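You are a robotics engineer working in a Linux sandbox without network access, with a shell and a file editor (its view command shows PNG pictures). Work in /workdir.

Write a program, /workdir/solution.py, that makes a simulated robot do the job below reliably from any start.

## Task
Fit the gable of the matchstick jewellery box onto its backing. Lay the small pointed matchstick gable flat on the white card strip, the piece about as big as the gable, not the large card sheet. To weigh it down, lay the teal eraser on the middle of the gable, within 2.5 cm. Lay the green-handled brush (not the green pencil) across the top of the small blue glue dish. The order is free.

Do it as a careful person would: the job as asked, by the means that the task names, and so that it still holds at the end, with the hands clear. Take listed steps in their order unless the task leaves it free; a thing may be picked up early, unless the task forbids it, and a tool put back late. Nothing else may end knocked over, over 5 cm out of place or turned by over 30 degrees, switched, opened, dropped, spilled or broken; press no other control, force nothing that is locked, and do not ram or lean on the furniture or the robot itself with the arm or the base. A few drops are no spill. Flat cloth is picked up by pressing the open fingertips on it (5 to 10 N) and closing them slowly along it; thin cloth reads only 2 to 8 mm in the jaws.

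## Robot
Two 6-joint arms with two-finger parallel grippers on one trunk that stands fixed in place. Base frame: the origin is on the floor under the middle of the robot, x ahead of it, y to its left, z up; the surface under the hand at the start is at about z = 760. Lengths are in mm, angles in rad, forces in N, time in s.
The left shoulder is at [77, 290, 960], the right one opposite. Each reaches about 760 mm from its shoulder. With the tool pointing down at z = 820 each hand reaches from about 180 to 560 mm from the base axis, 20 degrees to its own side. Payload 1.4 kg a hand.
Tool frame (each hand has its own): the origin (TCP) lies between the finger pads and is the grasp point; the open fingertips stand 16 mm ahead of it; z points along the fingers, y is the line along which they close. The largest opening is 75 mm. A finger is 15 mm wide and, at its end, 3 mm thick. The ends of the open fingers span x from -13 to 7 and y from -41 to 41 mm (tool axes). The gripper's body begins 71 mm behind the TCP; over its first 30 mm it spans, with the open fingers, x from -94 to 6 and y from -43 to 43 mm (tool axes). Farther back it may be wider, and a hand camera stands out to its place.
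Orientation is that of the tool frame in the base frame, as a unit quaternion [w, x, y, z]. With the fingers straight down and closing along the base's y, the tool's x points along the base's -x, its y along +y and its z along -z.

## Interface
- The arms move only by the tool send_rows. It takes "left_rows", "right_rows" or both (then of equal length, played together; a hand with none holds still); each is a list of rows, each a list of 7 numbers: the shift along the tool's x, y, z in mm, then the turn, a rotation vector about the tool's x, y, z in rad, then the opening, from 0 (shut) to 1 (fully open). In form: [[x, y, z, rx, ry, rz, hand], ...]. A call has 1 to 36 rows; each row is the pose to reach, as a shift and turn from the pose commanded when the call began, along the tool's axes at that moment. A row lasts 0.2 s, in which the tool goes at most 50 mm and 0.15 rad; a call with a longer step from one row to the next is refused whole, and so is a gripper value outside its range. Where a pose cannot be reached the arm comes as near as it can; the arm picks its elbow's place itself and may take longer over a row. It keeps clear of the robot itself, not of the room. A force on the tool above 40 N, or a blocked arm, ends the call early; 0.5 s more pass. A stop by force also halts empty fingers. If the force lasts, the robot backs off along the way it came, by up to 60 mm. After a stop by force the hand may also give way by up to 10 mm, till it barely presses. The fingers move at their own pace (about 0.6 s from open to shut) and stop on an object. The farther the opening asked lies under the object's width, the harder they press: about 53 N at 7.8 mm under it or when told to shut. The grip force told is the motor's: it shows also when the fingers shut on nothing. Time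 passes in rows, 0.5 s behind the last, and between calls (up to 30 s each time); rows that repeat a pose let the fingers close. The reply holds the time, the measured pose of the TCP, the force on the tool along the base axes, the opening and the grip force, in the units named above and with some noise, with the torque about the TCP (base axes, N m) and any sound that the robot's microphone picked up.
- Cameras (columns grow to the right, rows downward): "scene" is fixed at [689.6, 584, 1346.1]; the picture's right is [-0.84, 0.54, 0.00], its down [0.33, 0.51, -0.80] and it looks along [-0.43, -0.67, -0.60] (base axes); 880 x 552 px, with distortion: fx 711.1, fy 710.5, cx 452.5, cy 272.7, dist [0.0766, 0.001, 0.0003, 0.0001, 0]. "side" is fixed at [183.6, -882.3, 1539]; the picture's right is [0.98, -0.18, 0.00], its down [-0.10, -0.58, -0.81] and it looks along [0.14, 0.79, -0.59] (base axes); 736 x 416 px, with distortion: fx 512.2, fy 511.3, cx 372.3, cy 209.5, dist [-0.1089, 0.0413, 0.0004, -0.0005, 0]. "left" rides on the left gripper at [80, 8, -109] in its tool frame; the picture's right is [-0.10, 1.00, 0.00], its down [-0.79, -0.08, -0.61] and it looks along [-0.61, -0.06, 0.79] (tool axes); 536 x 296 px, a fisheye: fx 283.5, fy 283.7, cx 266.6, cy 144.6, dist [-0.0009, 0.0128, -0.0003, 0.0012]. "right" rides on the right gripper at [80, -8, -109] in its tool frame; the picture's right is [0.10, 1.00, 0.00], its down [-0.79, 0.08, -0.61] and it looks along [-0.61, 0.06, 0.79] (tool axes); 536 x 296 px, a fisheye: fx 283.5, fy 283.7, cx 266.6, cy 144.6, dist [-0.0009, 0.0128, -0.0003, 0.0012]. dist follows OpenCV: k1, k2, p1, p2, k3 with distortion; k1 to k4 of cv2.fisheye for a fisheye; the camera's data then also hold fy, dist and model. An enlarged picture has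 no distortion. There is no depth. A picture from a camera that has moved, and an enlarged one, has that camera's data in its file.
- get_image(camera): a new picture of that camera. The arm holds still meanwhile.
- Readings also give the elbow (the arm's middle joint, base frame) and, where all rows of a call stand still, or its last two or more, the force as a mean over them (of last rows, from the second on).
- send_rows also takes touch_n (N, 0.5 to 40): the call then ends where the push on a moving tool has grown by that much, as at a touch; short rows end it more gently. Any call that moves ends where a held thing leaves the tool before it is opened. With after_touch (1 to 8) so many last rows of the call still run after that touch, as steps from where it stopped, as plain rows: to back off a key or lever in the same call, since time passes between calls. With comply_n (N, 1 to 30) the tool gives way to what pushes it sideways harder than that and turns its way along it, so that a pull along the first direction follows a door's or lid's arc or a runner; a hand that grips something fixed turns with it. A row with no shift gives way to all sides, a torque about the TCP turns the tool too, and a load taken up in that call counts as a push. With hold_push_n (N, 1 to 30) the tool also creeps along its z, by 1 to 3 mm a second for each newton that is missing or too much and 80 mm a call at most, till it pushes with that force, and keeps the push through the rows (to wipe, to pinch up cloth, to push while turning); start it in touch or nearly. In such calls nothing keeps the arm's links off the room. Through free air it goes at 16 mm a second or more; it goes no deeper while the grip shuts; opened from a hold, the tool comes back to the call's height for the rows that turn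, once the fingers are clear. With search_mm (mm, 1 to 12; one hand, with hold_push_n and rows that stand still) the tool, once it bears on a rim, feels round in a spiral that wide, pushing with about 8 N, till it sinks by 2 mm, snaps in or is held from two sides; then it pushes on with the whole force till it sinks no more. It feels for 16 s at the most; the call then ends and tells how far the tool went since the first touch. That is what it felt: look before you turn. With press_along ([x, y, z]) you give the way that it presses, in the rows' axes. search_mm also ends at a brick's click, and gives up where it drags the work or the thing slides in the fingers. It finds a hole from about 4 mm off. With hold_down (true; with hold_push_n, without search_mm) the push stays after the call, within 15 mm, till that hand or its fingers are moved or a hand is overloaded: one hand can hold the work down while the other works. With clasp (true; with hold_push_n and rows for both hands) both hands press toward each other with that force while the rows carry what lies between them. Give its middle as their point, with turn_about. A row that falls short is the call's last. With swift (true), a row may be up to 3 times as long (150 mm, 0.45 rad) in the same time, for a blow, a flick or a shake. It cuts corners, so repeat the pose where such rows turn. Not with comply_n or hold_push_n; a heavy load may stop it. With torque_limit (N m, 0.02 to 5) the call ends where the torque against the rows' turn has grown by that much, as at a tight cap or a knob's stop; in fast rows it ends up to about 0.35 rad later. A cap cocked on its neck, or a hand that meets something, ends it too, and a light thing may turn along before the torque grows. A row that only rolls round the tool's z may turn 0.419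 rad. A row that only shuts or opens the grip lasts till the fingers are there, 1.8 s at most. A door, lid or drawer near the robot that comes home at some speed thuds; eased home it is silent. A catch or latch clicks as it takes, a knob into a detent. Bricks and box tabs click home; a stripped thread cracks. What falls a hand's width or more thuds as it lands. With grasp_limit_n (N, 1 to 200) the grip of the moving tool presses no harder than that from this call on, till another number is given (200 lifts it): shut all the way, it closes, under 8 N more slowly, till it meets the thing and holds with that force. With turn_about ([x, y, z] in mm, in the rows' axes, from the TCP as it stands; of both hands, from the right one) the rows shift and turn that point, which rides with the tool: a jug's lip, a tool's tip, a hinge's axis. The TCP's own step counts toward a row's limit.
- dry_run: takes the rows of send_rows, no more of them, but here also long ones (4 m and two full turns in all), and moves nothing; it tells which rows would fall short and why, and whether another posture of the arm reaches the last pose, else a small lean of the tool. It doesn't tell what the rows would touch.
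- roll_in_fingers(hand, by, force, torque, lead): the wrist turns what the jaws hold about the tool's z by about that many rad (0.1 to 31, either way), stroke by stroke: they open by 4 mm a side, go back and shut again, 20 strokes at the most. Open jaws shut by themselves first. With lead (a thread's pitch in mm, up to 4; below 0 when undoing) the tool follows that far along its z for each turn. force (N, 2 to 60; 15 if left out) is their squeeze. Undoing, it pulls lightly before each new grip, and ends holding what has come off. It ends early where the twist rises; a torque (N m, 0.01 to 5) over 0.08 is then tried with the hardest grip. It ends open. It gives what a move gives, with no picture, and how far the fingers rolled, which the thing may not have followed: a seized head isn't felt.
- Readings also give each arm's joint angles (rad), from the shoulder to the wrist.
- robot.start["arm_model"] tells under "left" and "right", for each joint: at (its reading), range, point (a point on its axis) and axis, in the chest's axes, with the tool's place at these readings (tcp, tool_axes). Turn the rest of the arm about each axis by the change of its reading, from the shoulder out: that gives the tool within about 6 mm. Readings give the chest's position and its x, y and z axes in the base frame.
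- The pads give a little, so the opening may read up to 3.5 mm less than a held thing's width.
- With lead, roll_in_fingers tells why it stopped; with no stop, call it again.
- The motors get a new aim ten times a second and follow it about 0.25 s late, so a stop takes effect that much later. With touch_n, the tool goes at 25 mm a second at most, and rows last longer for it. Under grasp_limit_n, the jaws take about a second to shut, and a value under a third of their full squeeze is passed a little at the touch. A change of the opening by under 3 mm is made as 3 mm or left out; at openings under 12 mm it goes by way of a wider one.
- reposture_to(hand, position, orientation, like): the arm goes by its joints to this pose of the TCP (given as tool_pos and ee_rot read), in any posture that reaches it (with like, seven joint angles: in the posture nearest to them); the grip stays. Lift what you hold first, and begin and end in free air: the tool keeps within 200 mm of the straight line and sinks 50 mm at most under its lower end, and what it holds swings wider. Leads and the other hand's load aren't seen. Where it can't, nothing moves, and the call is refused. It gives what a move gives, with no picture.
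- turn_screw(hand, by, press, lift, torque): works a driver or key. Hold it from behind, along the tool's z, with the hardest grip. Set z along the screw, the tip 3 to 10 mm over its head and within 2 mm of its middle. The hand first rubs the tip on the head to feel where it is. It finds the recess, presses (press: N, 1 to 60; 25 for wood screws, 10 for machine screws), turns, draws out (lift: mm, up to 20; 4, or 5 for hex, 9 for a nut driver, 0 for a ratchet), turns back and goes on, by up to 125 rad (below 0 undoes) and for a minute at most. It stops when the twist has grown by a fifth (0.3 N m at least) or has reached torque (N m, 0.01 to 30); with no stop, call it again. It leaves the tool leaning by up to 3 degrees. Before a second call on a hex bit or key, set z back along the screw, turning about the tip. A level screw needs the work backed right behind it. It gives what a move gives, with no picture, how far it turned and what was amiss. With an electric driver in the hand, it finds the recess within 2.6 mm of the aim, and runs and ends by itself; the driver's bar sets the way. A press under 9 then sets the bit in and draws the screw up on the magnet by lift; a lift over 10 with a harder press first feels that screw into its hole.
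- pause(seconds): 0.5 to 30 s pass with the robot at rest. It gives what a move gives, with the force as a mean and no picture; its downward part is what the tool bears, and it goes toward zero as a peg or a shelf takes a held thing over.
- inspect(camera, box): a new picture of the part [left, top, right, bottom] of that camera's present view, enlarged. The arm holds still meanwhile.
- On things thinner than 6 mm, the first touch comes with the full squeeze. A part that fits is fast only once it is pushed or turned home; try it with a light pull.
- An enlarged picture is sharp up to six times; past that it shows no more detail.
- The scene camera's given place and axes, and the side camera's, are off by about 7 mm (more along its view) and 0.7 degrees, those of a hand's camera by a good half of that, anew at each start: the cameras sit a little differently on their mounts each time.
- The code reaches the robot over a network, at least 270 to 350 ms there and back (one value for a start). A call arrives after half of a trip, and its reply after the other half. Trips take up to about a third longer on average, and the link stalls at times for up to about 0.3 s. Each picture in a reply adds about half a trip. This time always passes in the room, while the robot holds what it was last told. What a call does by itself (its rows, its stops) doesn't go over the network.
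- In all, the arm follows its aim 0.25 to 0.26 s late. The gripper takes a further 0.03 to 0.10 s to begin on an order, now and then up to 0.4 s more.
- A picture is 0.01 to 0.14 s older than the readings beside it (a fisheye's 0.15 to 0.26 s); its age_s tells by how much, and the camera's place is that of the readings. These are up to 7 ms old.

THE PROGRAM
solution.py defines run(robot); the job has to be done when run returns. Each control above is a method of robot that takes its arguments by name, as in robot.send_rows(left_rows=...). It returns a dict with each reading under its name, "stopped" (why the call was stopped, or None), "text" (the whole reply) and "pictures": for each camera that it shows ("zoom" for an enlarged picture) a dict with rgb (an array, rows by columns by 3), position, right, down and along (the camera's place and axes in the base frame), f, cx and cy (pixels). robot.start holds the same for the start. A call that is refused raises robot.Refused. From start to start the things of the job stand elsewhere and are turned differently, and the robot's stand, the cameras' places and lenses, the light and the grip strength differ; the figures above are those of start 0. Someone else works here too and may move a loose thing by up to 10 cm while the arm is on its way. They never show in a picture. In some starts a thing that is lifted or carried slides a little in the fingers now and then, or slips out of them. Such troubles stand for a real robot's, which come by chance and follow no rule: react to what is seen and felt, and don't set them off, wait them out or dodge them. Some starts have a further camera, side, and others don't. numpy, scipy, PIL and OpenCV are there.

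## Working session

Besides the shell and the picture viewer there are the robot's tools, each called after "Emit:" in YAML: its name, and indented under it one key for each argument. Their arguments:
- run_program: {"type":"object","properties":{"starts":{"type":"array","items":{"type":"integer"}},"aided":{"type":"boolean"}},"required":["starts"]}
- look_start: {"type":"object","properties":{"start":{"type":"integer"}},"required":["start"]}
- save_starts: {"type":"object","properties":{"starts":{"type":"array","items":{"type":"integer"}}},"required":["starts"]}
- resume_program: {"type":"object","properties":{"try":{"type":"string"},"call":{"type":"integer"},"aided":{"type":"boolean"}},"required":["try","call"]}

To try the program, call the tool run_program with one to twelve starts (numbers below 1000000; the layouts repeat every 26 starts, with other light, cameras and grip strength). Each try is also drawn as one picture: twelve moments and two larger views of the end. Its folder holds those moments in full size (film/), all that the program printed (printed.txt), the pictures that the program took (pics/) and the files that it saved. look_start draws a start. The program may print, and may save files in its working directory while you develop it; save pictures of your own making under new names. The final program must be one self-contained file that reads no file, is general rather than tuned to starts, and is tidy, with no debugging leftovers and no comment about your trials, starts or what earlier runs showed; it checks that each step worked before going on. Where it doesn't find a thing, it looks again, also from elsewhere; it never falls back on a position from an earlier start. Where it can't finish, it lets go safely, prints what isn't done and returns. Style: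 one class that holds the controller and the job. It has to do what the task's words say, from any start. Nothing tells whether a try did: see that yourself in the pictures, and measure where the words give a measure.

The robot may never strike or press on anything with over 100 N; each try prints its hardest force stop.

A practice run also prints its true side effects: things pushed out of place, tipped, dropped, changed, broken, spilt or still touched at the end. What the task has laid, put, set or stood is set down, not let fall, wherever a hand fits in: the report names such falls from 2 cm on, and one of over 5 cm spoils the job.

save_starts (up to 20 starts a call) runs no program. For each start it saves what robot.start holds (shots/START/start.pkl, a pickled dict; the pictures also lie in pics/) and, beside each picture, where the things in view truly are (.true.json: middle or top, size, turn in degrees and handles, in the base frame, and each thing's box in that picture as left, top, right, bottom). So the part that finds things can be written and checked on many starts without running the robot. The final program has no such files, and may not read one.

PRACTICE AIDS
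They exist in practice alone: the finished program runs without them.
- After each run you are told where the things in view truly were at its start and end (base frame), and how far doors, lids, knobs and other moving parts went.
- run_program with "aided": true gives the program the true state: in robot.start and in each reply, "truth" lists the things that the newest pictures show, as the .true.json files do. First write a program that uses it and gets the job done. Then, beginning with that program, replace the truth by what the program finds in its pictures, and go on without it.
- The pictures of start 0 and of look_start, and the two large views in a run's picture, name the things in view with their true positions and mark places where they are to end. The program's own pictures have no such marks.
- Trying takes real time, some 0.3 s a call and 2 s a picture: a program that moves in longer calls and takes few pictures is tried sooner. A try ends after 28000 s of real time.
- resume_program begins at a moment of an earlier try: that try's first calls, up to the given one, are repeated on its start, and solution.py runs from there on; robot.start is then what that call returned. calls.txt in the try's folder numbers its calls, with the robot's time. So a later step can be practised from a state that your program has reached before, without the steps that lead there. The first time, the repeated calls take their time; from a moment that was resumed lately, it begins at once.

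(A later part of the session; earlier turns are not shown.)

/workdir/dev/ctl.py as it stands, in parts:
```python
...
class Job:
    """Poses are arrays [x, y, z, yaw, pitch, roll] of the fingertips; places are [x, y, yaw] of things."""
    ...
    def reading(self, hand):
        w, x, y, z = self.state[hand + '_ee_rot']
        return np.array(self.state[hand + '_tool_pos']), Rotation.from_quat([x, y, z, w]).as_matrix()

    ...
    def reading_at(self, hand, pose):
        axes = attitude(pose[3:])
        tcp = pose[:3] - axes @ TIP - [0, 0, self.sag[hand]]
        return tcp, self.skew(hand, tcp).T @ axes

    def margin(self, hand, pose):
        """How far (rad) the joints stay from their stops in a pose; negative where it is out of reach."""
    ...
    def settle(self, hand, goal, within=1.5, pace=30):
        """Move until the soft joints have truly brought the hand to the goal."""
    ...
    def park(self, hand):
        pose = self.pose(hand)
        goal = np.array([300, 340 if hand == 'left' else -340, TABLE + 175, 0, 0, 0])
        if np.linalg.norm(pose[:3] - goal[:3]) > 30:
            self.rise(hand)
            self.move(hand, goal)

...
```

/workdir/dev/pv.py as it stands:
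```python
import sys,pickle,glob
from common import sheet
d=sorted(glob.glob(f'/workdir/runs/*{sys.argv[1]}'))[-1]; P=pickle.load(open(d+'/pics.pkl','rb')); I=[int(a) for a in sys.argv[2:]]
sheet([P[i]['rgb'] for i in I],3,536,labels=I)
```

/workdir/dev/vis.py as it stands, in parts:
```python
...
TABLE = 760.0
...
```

```bash
cd /workdir/runs/012_start17; grep -v "find\|bear before" notes.txt | cut -c1-150 | head -60; awk '$1>=95 && $1<=140' moves.txt | cut -c1-130
```

```text
7 p4 plan brush right grip=[4. 0. 0.] pitch=30.0 goal=[ 570. -209.    0.] top=787.0 cost=9.18 final=1.0
14 p5 spot gable 130 score=0.88 by=[-27.4 -19.9  -5. ]
14 p6 level right misfit=0.09 seen=0.88 lean=[-1.3 -1.7] z=2.86
19 p7 spot brush 130 score=0.56 by=[-23.4 -25.6  -5. ]
19 p7 plan brush right grip=[4. 0. 0.] pitch=30.0 goal=[ 570. -209.  345.] top=787.0 cost=9.12 final=1.0
24 p8 spot gable 130 score=0.9 by=[ 1.7 -1.5  0. ]
24 p9 level right misfit=0.08 seen=1.0 lean=[-1.2 -1.2] z=3.69
30 p10 spot brush 130 score=0.61 by=[-2.2 -4.5  0. ]
34 p11 spot brush 25 score=0.22 by=[ 17.1 -27.8 -16. ]
34 p11 PRINT brush: the brush is no longer under the hand
38 p12 plan brush right grip=[4. 0. 0.] pitch=20.0 goal=[ 570. -209.    0.] top=787.0 cost=8.31 final=1.0
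44 p13 spot brush 130 score=0.57 by=[-30.  -29.2  -4. ]
44 p13 plan brush right grip=[4. 0. 0.] pitch=20.0 goal=[ 570. -209.    0.] top=787.0 cost=8.43 final=1.0
48 p14 spot brush 130 score=0.65 by=[ 0.6 -4.   0. ]
51 p15 spot brush 25 score=0.68 by=[-1.5 -0.2  0. ]
54 p16 spot brush 15 score=0.69 by=[-1.5 -0.2  0. ]
65 p16 grip opening=6.7 z=1.1
75 p17 spot dish 25 score=0.84 by=[-24.1 -24.6 -24. ]
78 p18 spot dish 25 score=0.81 by=[  3.7  -1.4 -24. ]
85 p19 spot dish 15 score=0.78 by=[  0.3  -2.1 -24. ]
99 p20 spot brush 45 score=0.72 by=[14.5 -2.   0. ]
99 p20 spot dish 45 score=0.8 by=[  2.9  -0.6 -24. ]
99 p20 check brush offset=[ -5.8  15.1 102. ]
99 p20 plan gable left grip=[  5.8   0.9 270. ] pitch=0.0 goal=[373.  68.  98.] top=760.3 cost=3.6 final=1.0
110 p21 spot gable 130 score=0.9 by=[ 5.  -9.8  4. ]
110 p22 level left misfit=0.1 seen=1.0 lean=[1.2 1.6] z=2.62
113 p22 SHORT left pose=[ 241.4   61.1  803.8 -109.     0.6   -0.1]
114 p22 SHORT left pose=[ 241.2   61.2  803.5 -109.     0.5   -0.2]
115 p22 SHORT left pose=[ 241.1   61.2  803.4 -109.     0.5   -0.2]
116 p22 SHORT left pose=[ 241.1   61.4  803.4 -109.     0.5   -0.2]
117 p22 SHORT left pose=[ 240.7   62.   802.6 -109.     0.5   -0.2]
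118 p22 SHORT left pose=[ 240.7   62.   802.6 -109.     0.5   -0.2]
118 p22 UNSETTLED miss=[ -1.5   1.2 -12.6   1.7  -0.5   0.2]
118 p23 spot gable 25 score=0.9 by=[-0.5 -0.1  0. ]
118 p24 level left misfit=0.1 seen=1.0 lean=[-0.  -0.1] z=0.39
121 p24 SHORT left pose=[ 240.2   62.5  801.6 -108.5    0.4   -0.3]
122 p24 SHORT left pose=[ 240.1   62.3  798.5 -108.5    0.4   -0.3]
123 p24 SHORT left pose=[ 239.9   62.3  798.4 -108.5    0.4   -0.3]
124 p24 SHORT left pose=[ 239.9   62.4  798.4 -108.5    0.4   -0.3]
125 p24 SHORT left pose=[ 239.9   62.4  798.4 -108.5    0.4   -0.3]
126 p24 SHORT left pose=[ 239.8   62.4  798.3 -108.5    0.4   -0.3]
126 p24 UNSETTLED miss=[ -1.3   0.2 -27.1   1.2  -0.4   0.3]
126 p25 spot gable 15 score=0.91 by=[-0.5  1.4  0. ]
128 p25 SHORT left pose=[ 240.2   62.4  798.  -108.5    0.4   -0.3]
129 p25 SHORT left pose=[ 240.2   62.4  797.9 -108.5    0.4   -0.3]
130 p25 SHORT left pose=[ 240.2   62.5  797.9 -108.5    0.4   -0.3]
131 p25 SHORT left pose=[ 240.2   62.5  797.8 -108.5    0.4   -0.3]
132 p25 SHORT left pose=[ 240.2   62.6  797.8 -108.5    0.4   -0.3]
134 p25 SHORT left pose=[ 240.1   62.6  797.7 -108.5    0.4   -0.3]
135 p25 SHORT left pose=[ 240.1   62.7  797.7 -108.5    0.4   -0.3]
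136 p25 SHORT left pose=[ 240.1   62.7  797.6 -108.5    0.3   -0.2]
137 p25 SHORT left pose=[ 240.    62.8  797.6 -108.5    0.3   -0.2]
139 p25 SHORT left pose=[ 240.    62.8  797.6 -108.5    0.3   -0.2]
140 p25 SHORT left pose=[ 239.9   62.9  797.5 -108.5    0.3   -0.4]
141 p25 SHORT left pose=[ 239.7   62.4  797.  -108.6    0.3   -0.2]
142 p25 SHORT left pose=[ 239.6   62.4  796.9 -108.6    0.3   -0.2]
143 p25 SHORT left pose=[ 239.5   62.5  796.9 -108.6    0.3   -0.2]
145 p25 SHORT left pose=[ 239.5   62.5  796.8 -108.6    0.3   -0.2]
146 p25 SHORT left pose=[ 239.5   62.5  796.8 -108.6    0.2   -0.1]
147 p25 SHORT left pose=[ 239.4   62.6  796.7 -108.6    0.2   -0.1]
95 r z65 miss [ -8.7  -1.7 -22.5   0.   -2.7  -0.4] F [ 0.4  0.6 -2. ] q [ 127  827 1300  689 1587  131]
96 r z65 miss [ 0.6  0.4  3.9 -0.1  0.4  0.1] F [ 2.9 -0.3 -0.5] q [ 129  780 1286  696 1587  134]
98 r z80 miss [ 3.5  0.8 11.8 -0.2  1.5 -0. ] F [-11.   -1.8  -2.6] q [ 124  799 1147  895 1545    3]
99 r z80 miss [ 0.9 -0.   2.3  0.1  0.3 -0.1] F [-5.4 -0.7  0. ] q [ 122  819 1147  897 1541   -3]
103 r z175 miss [ 2.3 -0.7 -2.6  0.1 -0.8  0.2] F [ 5.6 -0.2  1.4] q [-155   79 1868 1199 1543 -157]
109 l z65 miss [-4.1  4.2 -4.2 -0.2 -0.3 -0.8] F [-2.8  6.5  0. ] q [1030  305 2070  780 1566 -929]
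109 l z65 miss [-4.1  4.2 -4.2 -0.2 -0.3 -0.8] F [-2.8  6.5  0. ] q [1030  305 2070  780 1566 -929]
110 l z65 miss [ 0.1 -0.7 -1.2 -0.2  0.2  0. ] F [-0.7  2.6 -0.6] q [1028  305 2054  780 1571 -929]
113 l z30 miss [ 2.2 -2.1 13.8 -1.7  0.6 -0.1] F [0.5 1.1 1.9] q [1035  351 2070  682 1574 -866]
114 l z30 miss [ 2.  -1.9 13.5 -1.7  0.5 -0.2] F [0.2 0.9 1.5] q [1037  353 2070  682 1574 -866]
115 l z30 miss [ 1.9 -1.9 13.4 -1.7  0.5 -0.2] F [ 0.3 -0.7  1. ] q [1037  353 2070  682 1574 -866]
116 l z30 miss [ 1.9 -1.8 13.4 -1.7  0.5 -0.2] F [0.2 1.1 2. ] q [1037  353 2070  682 1574 -866]
117 l z30 miss [ 1.5 -1.2 12.6 -1.7  0.5 -0.2] F [-0.1  0.   1.5] q [1037  353 2073  681 1574 -866]
118 l z30 miss [ 1.5 -1.2 12.6 -1.7  0.5 -0.2] F [0.3 1.4 1. ] q [1037  353 2073  681 1574 -866]
121 l z11 miss [ 1.7 -0.1 30.4 -1.3  0.4 -0.3] F [-0.8 -0.3  1.5] q [1037  354 2073  681 1574 -859]
122 l z11 miss [ 1.5 -0.3 27.3 -1.3  0.4 -0.3] F [1.6 0.1 2.2] q [1037  363 2077  670 1574 -859]
123 l z11 miss [ 1.4 -0.3 27.2 -1.3  0.4 -0.3] F [ 1.  -0.1  1.9] q [1037  363 2077  670 1574 -859]
124 l z11 miss [ 1.4 -0.2 27.2 -1.3  0.4 -0.3] F [-0.2  0.3  1.2] q [1037  363 2077  670 1574 -859]
125 l z11 miss [ 1.4 -0.2 27.2 -1.3  0.4 -0.3] F [-0.3  0.7  1.9] q [1037  363 2077  670 1574 -859]
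126 l z11 miss [ 1.3 -0.2 27.1 -1.3  0.4 -0.3] F [0.8 1.  0.7] q [1037  363 2077  670 1574 -859]
```

```bash
cd /workdir/dev; ls /workdir/runs/012_start17/film | head -20; python pv.py 012_start17 7 10 11 14 21 25; cat > probe.py <<'E'

def run(robot):
    j=Job(robot); j.note=lambda *a,**k:0
    j.park('right')
    j.settle('left',np.array([240,62,TABLE+65,-109,0,0.]),3)
    tcp,axes=j.reading('left')
    for pose in ([240,62,760,-109,0,0],[240,62,760,71,0,0],[240,62,760,-109,-10,0],[240,62,760,-109,-20,0],[240,62,760,-20,0,0]):
        to,turned=j.reading_at('left',np.array(pose,float))
        r=robot.dry_run(left_rows=[[*map(float,axes.T@(to-tcp)),*map(float,Rotation.from_matrix(axes.T@turned).as_rotvec()),1.0]])
        print(pose,round(j.margin('left',np.array(pose,float)),2),r['text'][:420])
    print(list(r))
    print(j.model['left']['range'])
E
cat vis.py ctl.py probe.py > ../solution.py
```

```text
00_0s.png
01_39s.png
02_89s.png
03_126s.png
04_195s.png
05_291s.png
06_427s.png
07_520s.png
08_613s.png
09_716s.png
10_856s.png
11_936s.png
```

View /workdir/dev/a.png

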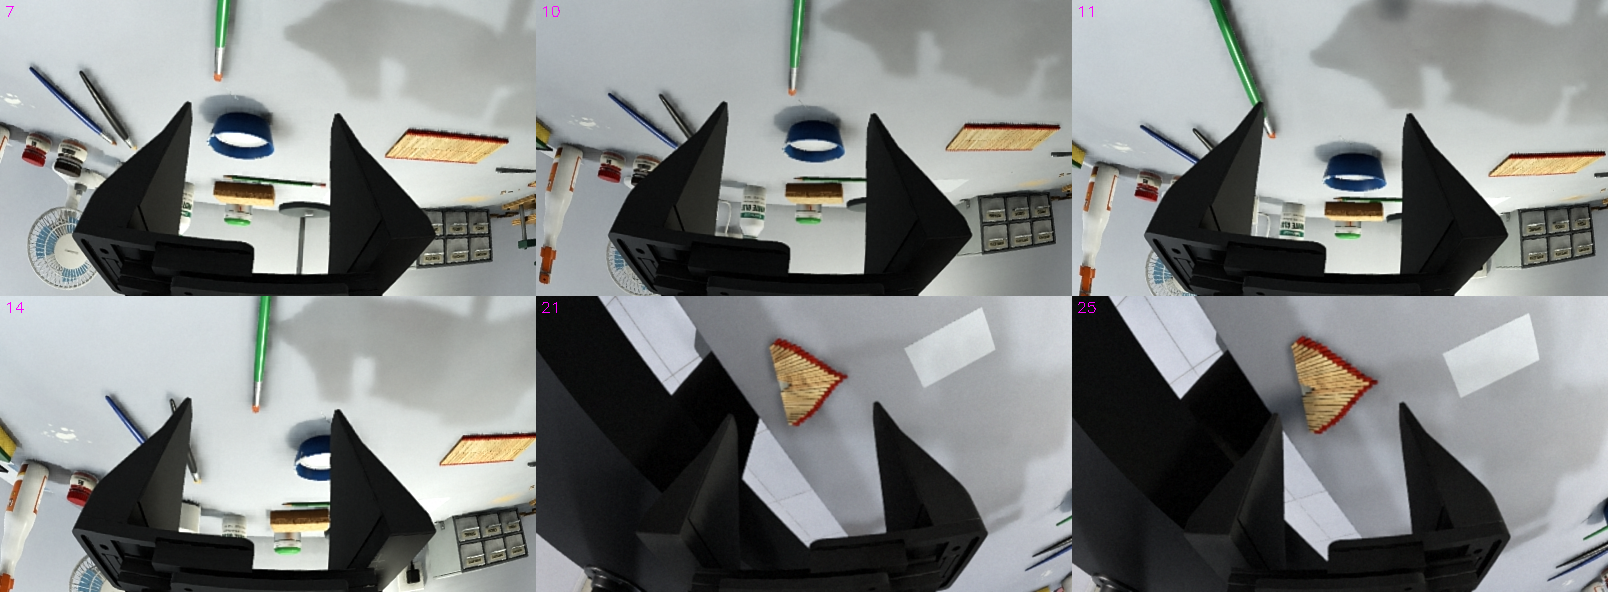

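Emit:
run_program:
  starts: [17]
  aided: true

```text
start 17: the program ran to its end; ended at 9 s after 8 calls; force stops 0; side effects: none; picture: runs/013_start17/film.png
truly, at the start (base frame, mm): matchstick gable middle [240.0, 68.0, 762.0], turned -30.0 degrees; card strip middle [350.0, 50.0, 760.0], its own corners [[314.0, 64.0, 760.0], [318.0, 27.0, 760.0], [386.0, 35.0, 760.0], [382.0, 72.0, 760.0]], 100% lying open; eraser middle [333.0, 166.0, 766.0], turned -90.0 degrees; glue brush middle [370.0, -246.0, 764.0], turned -7.0 degrees; glue dish middle [545.0, -237.0, 773.0], turned 9.0 degrees; long matchstick panel middle [538.0, 12.0, 763.0], turned -90.0 degrees; varnish brush middle [552.0, -394.0, 766.0], turned -4.0 degrees; match middle [466.0, 251.0, 761.0], turned -66.0 degrees; match middle [480.0, 240.0, 761.0], turned -71.0 degrees; match middle [476.0, 256.0, 764.0], turned 33.0 degrees; match middle [506.0, 224.0, 761.0], turned -43.0 degrees; match middle [486.0, 268.0, 761.0], turned 113.0 degrees; match middle [471.0, 286.0, 761.0], turned -92.0 degrees; match middle [486.0, 273.0, 764.0], turned 7.0 degrees; paint brush middle [546.0, -443.0, 765.0], turned 7.0 degrees; match middle [524.0, 240.0, 761.0], turned 106.0 degrees
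truly, at the end (base frame, mm): matchstick gable middle [240.0, 68.0, 762.0], turned -30.0 degrees; card strip middle [350.0, 50.0, 760.0], its own corners [[314.0, 64.0, 760.0], [318.0, 27.0, 760.0], [386.0, 35.0, 760.0], [382.0, 72.0, 760.0]], 100% lying open; eraser middle [333.0, 166.0, 766.0], turned -90.0 degrees; glue brush middle [370.0, -246.0, 764.0], turned -7.0 degrees; glue dish middle [545.0, -237.0, 773.0], turned 9.0 degrees; match middle [466.0, 251.0, 761.0], turned -66.0 degrees; match middle [480.0, 240.0, 761.0], turned -71.0 degrees; match middle [476.0, 256.0, 764.0], turned 33.0 degrees; long matchstick panel middle [538.0, 12.0, 763.0], turned -90.0 degrees; match middle [506.0, 224.0, 761.0], turned -43.0 degrees; match middle [486.0, 268.0, 761.0], turned 113.0 degrees; match middle [471.0, 286.0, 761.0], turned -92.0 degrees; varnish brush middle [552.0, -394.0, 766.0], turned -4.0 degrees; match middle [486.0, 273.0, 764.0], turned 7.0 degrees; paint brush middle [546.0, -443.0, 765.0], turned 7.0 degrees; match middle [524.0, 240.0, 761.0], turned 106.0 degrees
[240, 62, 760, -109, 0, 0] 0.61 left hand would fall short: row 1 (row 1: the arm would meet the robot's body; short by 44.0 mm and 0.0 rad; no clear posture reaches the last pose from here; it does with the tool turned by [0.087, 0.244, 0.0] rad about the base axes)
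[240, 62, 760, 71, 0, 0] 0.03 left hand would fall short: row 1 (row 1: joint 6 at its end (1 is at the shoulder); short by 40.0 mm and 1.937 rad; another posture of the arm reaches the last pose)
[240, 62, 760, -109, -10, 0] 0.57 left hand would fall short: row 1 (row 1: the arm would meet the robot's body; short by 48.0 mm and 0.14 rad; no clear posture reaches the last pose from here; it does with the tool turned by [0.175, 0.489, 0.087] rad about the base axes)
[240, 62, 760, -109, -20, 0] 0.52 left hand would fall short: row 1 (row 1: the arm would meet the robot's body; short by 52.0 mm and 0.279 rad; no clear posture reaches the last pose from here; it does with the tool turned by [0.157, 0.471, 0.175] rad about the base axes)
[240, 62, 760, -20, 0, 0] 0.6 every row is in reach
['stopped', 'text', 'every row is in reach', 'truth', 'pictures']
[[-2.58309, 3.01942], [-1.53589, 2.05949], [0.0, 0.0], [0.03491, 3.05433], [-1.53589, 1.53589], [0.03491, 3.10669], [-2.05949, 2.05949]]
```

```bash
cd /workdir/runs; grep -v "find" 012_start12/notes.txt | cut -c1-125 | head -48; echo; grep "plan\|check\|grip\|level\|STOP\|SHORT\|UNSET" 012_start3/notes.txt | cut -c1-125; cd ../dev; python pv.py 012_start12 17 18 19 20 21 22
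```

```text
7 p4 plan brush right grip=[  4.   0. 180.] pitch=30.0 goal=[ 597. -215.  150.] top=787.0 cost=9.63 final=1.0
14 p5 spot gable 130 score=0.9 by=[-1.2  1.9  4. ]
14 p6 level right misfit=0.08 seen=1.0 lean=[-0.1 -1.1] z=0.4
20 p7 spot brush 130 score=0.67 by=[-5.4  4.4  4. ]
24 p8 spot brush 25 score=0.79 by=[ 8.2 -0.8 -1. ]
27 p9 spot brush 15 score=0.77 by=[ 1.5 -1.3  0. ]
32 p9 bear before=0.08 now=-1.22 force=7.7
34 p9 bear before=-1.22 now=-1.22 force=7.9
38 p9 grip opening=6.8 z=2.07
47 p10 spot dish 25 score=0.83 by=[ -3.4  -5.9 -24. ]
52 p11 spot dish 25 score=0.83 by=[ -0.1   1.1 -24. ]
61 p12 spot dish 15 score=0.82 by=[ -3.3   0.6 -24. ]
65 p12 bear before=-0.45 now=-1.26 force=4.3
67 p12 bear before=-1.26 now=-1.22 force=6.1
77 p13 spot brush 45 score=0.77 by=[-4.9 -0.5  0. ]
77 p13 spot dish 45 score=0.78 by=[  2.3   1.1 -24. ]
77 p13 check brush offset=[   2.    5. -108.]
77 p13 plan gable right grip=[  5.8   0.9 270. ] pitch=10.0 goal=[400.  52.  97.] top=760.3 cost=28.16 final=1.0
80 p14 spot gable 130 score=0.89 by=[-2.1  0.9 -0.4]
80 p15 level right misfit=0.11 seen=0.99 lean=[0.4 0.6] z=0.8
84 p16 spot gable 25 score=0.89 by=[-0.1  1.5  0. ]
84 p17 level right misfit=0.12 seen=0.99 lean=[ 0.1 -0.1] z=0.01
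88 p18 spot gable 15 score=0.9 by=[-0.1  1.5  0. ]
92 p18 bear before=1.42 now=-0.98 force=4.9
94 p18 bear before=-0.98 now=-1.08 force=5.1
98 p18 grip opening=49.8 z=0.14
106 p19 held gable score=0.9 by=[-1.   0.1  1. ]
106 p19 spot card 25 score=0.85 by=[-1.7 -1.3  4. ]
115 p20 held gable score=0.91 by=[ 1.  -0.2  0. ]
115 p20 spot card 15 score=0.64 by=[1.6 0.2 0. ]
119 p20 bear before=4.8 now=0.51 force=3.9
121 p20 bear before=0.51 now=0.11 force=5.1
136 p21 spot gable 45 score=0.9 by=[-3.1 -0.4 -4. ]
136 p21 spot card 45 score=0.76 by=[-2.6 -5.6 -2. ]
136 p21 check gable offset=[ 1.4  2.3 88. ]
136 p21 plan eraser left grip=[0. 0. 0.] pitch=0.0 goal=[399.5  47.5 367. ] top=763.5 cost=2.91 final=1.0
138 p22 spot gable 130 score=0.89 by=[-0.9  1.1  1. ]
138 p23 level left misfit=0.1 seen=0.99 lean=[-0.  -2.7] z=1.28
142 p24 spot eraser 130 score=0.83 by=[-5. -1.  3.]
146 p25 spot eraser 25 score=0.82 by=[-0.5  1.   0. ]
148 p26 spot eraser 15 score=0.82 by=[0. 0. 0.]
159 p26 grip opening=21.3 z=5.9
170 p27 held eraser score=0.72 by=[ 6.  -0.7 -1. ]
170 p27 spot gable 25 score=0.79 by=[-0.5  0.1  1. ]
178 p28 held eraser score=0.73 by=[-5.9  0.8  0. ]
178 p28 spot gable 15 score=0.56 by=[-1.3  1.7 -1. ]
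182 p28 bear before=1.01 now=0.3 force=4.8
183 p28 bear before=0.3 now=0.0 force=5.2

8 p5 plan brush right grip=[4. 0. 0.] pitch=30.0 goal=[ 572. -125.   30.] top=787.0 cost=9.06 final=1.0
14 p7 level right misfit=0.11 seen=0.99 lean=[-3.1  2.2] z=-1.42
18 p8 plan brush right grip=[4. 0. 0.] pitch=30.0 goal=[ 572. -125.   30.] top=787.0 cost=9.06 final=1.0
31 p11 STOP stopped in row 7 (right hand): the force on the tool changed by as much as was asked; the commanded pose now l
39 p11 grip opening=6.7 z=10.47
75 p15 check brush offset=[  2.1  -2.6 131. ]
75 p15 plan gable left grip=[ 5.8  0.9 90. ] pitch=0.0 goal=[409.  92. -83.] top=760.3 cost=11.7 final=1.0
85 p16 plan gable left grip=[ 5.8  0.9 90. ] pitch=10.0 goal=[409.  92. -83.] top=760.3 cost=24.6 final=1.0
88 p18 level left misfit=0.09 seen=0.99 lean=[2.7 3.3] z=6.5
91 p20 level left misfit=0.11 seen=0.98 lean=[ 0.4 -0.1] z=1.45
108 p21 grip opening=49.6 z=0.04
142 p25 check gable offset=[ -4.5   5.  -93. ]
142 p25 plan eraser left grip=[  0.   0. 180.] pitch=0.0 goal=[391.5  90.5 183. ] top=763.5 cost=2.67 final=1.0
163 p28 grip opening=21.6 z=4.61
201 p31 check eraser offset=[  4.8   6.3 -90. ]
210 p32 check brush offset=[  5.3  -3.  156. ]
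257 p44 check eraser offset=[  4.9   6.8 -90. ]
```

View /workdir/dev/a.png

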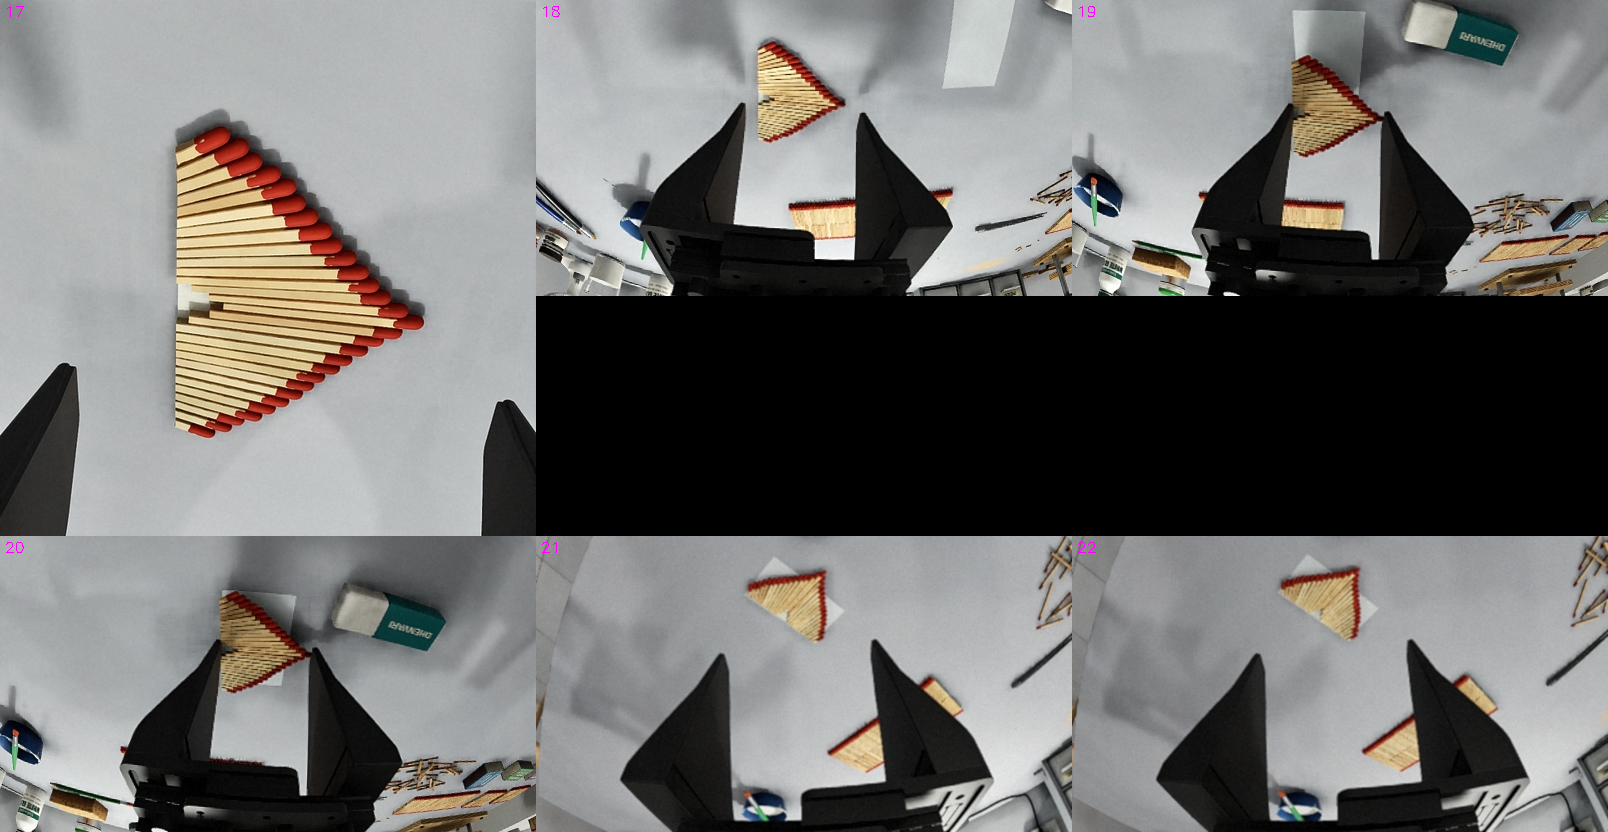

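```bash
cd /workdir/runs; awk '$1>=8 && $1<=76' 012_start3/notes.txt | grep -v find | cut -c1-140; awk '$1>=18 && $1<=42' 012_start3/moves.txt | cut -c1-130;  awk '$1>=210 && $1<=256' 012_start3/notes.txt | cut -c1-100 | head -8; cd ../dev; python pv.py 012_start3 10 11 33
```

```text
8 p5 plan brush right grip=[4. 0. 0.] pitch=30.0 goal=[ 572. -125.   30.] top=787.0 cost=9.06 final=1.0
14 p6 spot gable 130 score=0.91 by=[-13.9 -24.1  -2. ]
14 p7 level right misfit=0.11 seen=0.99 lean=[-3.1  2.2] z=-1.42
18 p8 spot brush 130 score=0.66 by=[17.5 18.6  0. ]
18 p8 plan brush right grip=[4. 0. 0.] pitch=30.0 goal=[ 572. -125.   30.] top=787.0 cost=9.06 final=1.0
21 p9 spot brush 130 score=0.63 by=[-0.8  0.5  0. ]
24 p10 spot brush 25 score=0.69 by=[ 6.2 -0.4  0. ]
28 p11 spot brush 15 score=0.68 by=[2.9 1.8 0. ]
31 p11 STOP stopped in row 7 (right hand): the force on the tool changed by as much as was asked; the commanded pose now l
32 p11 bear before=10.7 now=9.7 force=7.8
34 p11 bear before=9.7 now=9.7 force=8.7
39 p11 grip opening=6.7 z=10.47
46 p12 spot dish 25 score=0.74 by=[ -6.4  22.5 -24. ]
48 p13 spot dish 25 score=0.7 by=[  4.   0. -24.]
60 p14 spot dish 15 score=0.68 by=[  0.6  -1.7 -24. ]
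64 p14 bear before=7.42 now=6.88 force=4.4
66 p14 bear before=6.88 now=6.85 force=5.4
75 p15 spot brush 45 score=0.73 by=[ -1.7 -12.9  -1. ]
75 p15 spot dish 45 score=0.76 by=[ 10.7   6.9 -24. ]
75 p15 check brush offset=[  2.1  -2.6 131. ]
75 p15 plan gable left grip=[ 5.8  0.9 90. ] pitch=0.0 goal=[409.  92. -83.] top=760.3 cost=11.7 final=1.0
18 r z68 miss [ 2.3 -1.5 -2.6  0.1 -0.4 -0.6] F [ 3.5 -0.1 -1.2] q [ 131  117 2374  106 1349 -367]
21 r z68 miss [-2.1  0.4  1.6  0.5  0.2  0.4] F [-3.9 -1.1  0.1] q [ 206  122 2354  103 1365 -302]
23 r z33 miss [ 5.6  1.8  4.3 -0.1  0.6 -0.2] F [-0.3 -0.6  2.7] q [ 215  237 2388  -58 1381 -286]
24 r z33 miss [ 0.7 -0.  -0.1 -0.3  0.2 -0.1] F [1.  0.1 0.8] q [ 211  237 2407  -68 1381 -288]
26 r z19 miss [-4.6 -2.1 -2.1 -0.3 -0.5  0.1] F [-3.  -1.6  2.8] q [ 215  300 2409 -119 1381 -286]
28 r z19 miss [ 0.  -0.2 -0.1  0.2  0.  -0. ] F [-2.3 -1.2  2.1] q [ 216  305 2395 -119 1381 -288]
31 r z3 miss [-1.8 -2.1 10.7  0.1 -0.6 -0.2] F [-0.3 -0.2  1.6] q [ 223  325 2395 -133 1389 -281]
41 r z42 miss [-5.2 -0.9 -8.5 -0.4 -1.1  0.5] F [ 0.8  0.  -2.2] q [ 225  241 2368  -12 1391 -281]
42 r z42 miss [ 0.4  0.   1.5 -0.  -0.   0. ] F [ 1.5  0.9 -3. ] q [ 223  218 2354    3 1391 -281]
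210 p32 spot brush 45 score=0.73 by=[-9.6 10.5  1. ]
210 p32 spot dish 45 score=0.79 by=[ -3.1 -11.9 -24. ]
210 p32 check brush offset=[  5.3  -3.  156. ]
218 p33 spot eraser 45 score=0.81 by=[ 1.  -0.1  0. ]
218 p33 spot gable 45 score=0.72 by=[-0.1 -1.5 -1. ]
218 p33 spot card 45 score=0.44 by=[-16.   48.9  -3. ]
218 p33 spot card 130 score=0.37 by=[ -7.3 -59.6  91. ]
222 p34 find card score=0.52 place=[ 554. -384.  180.]
```

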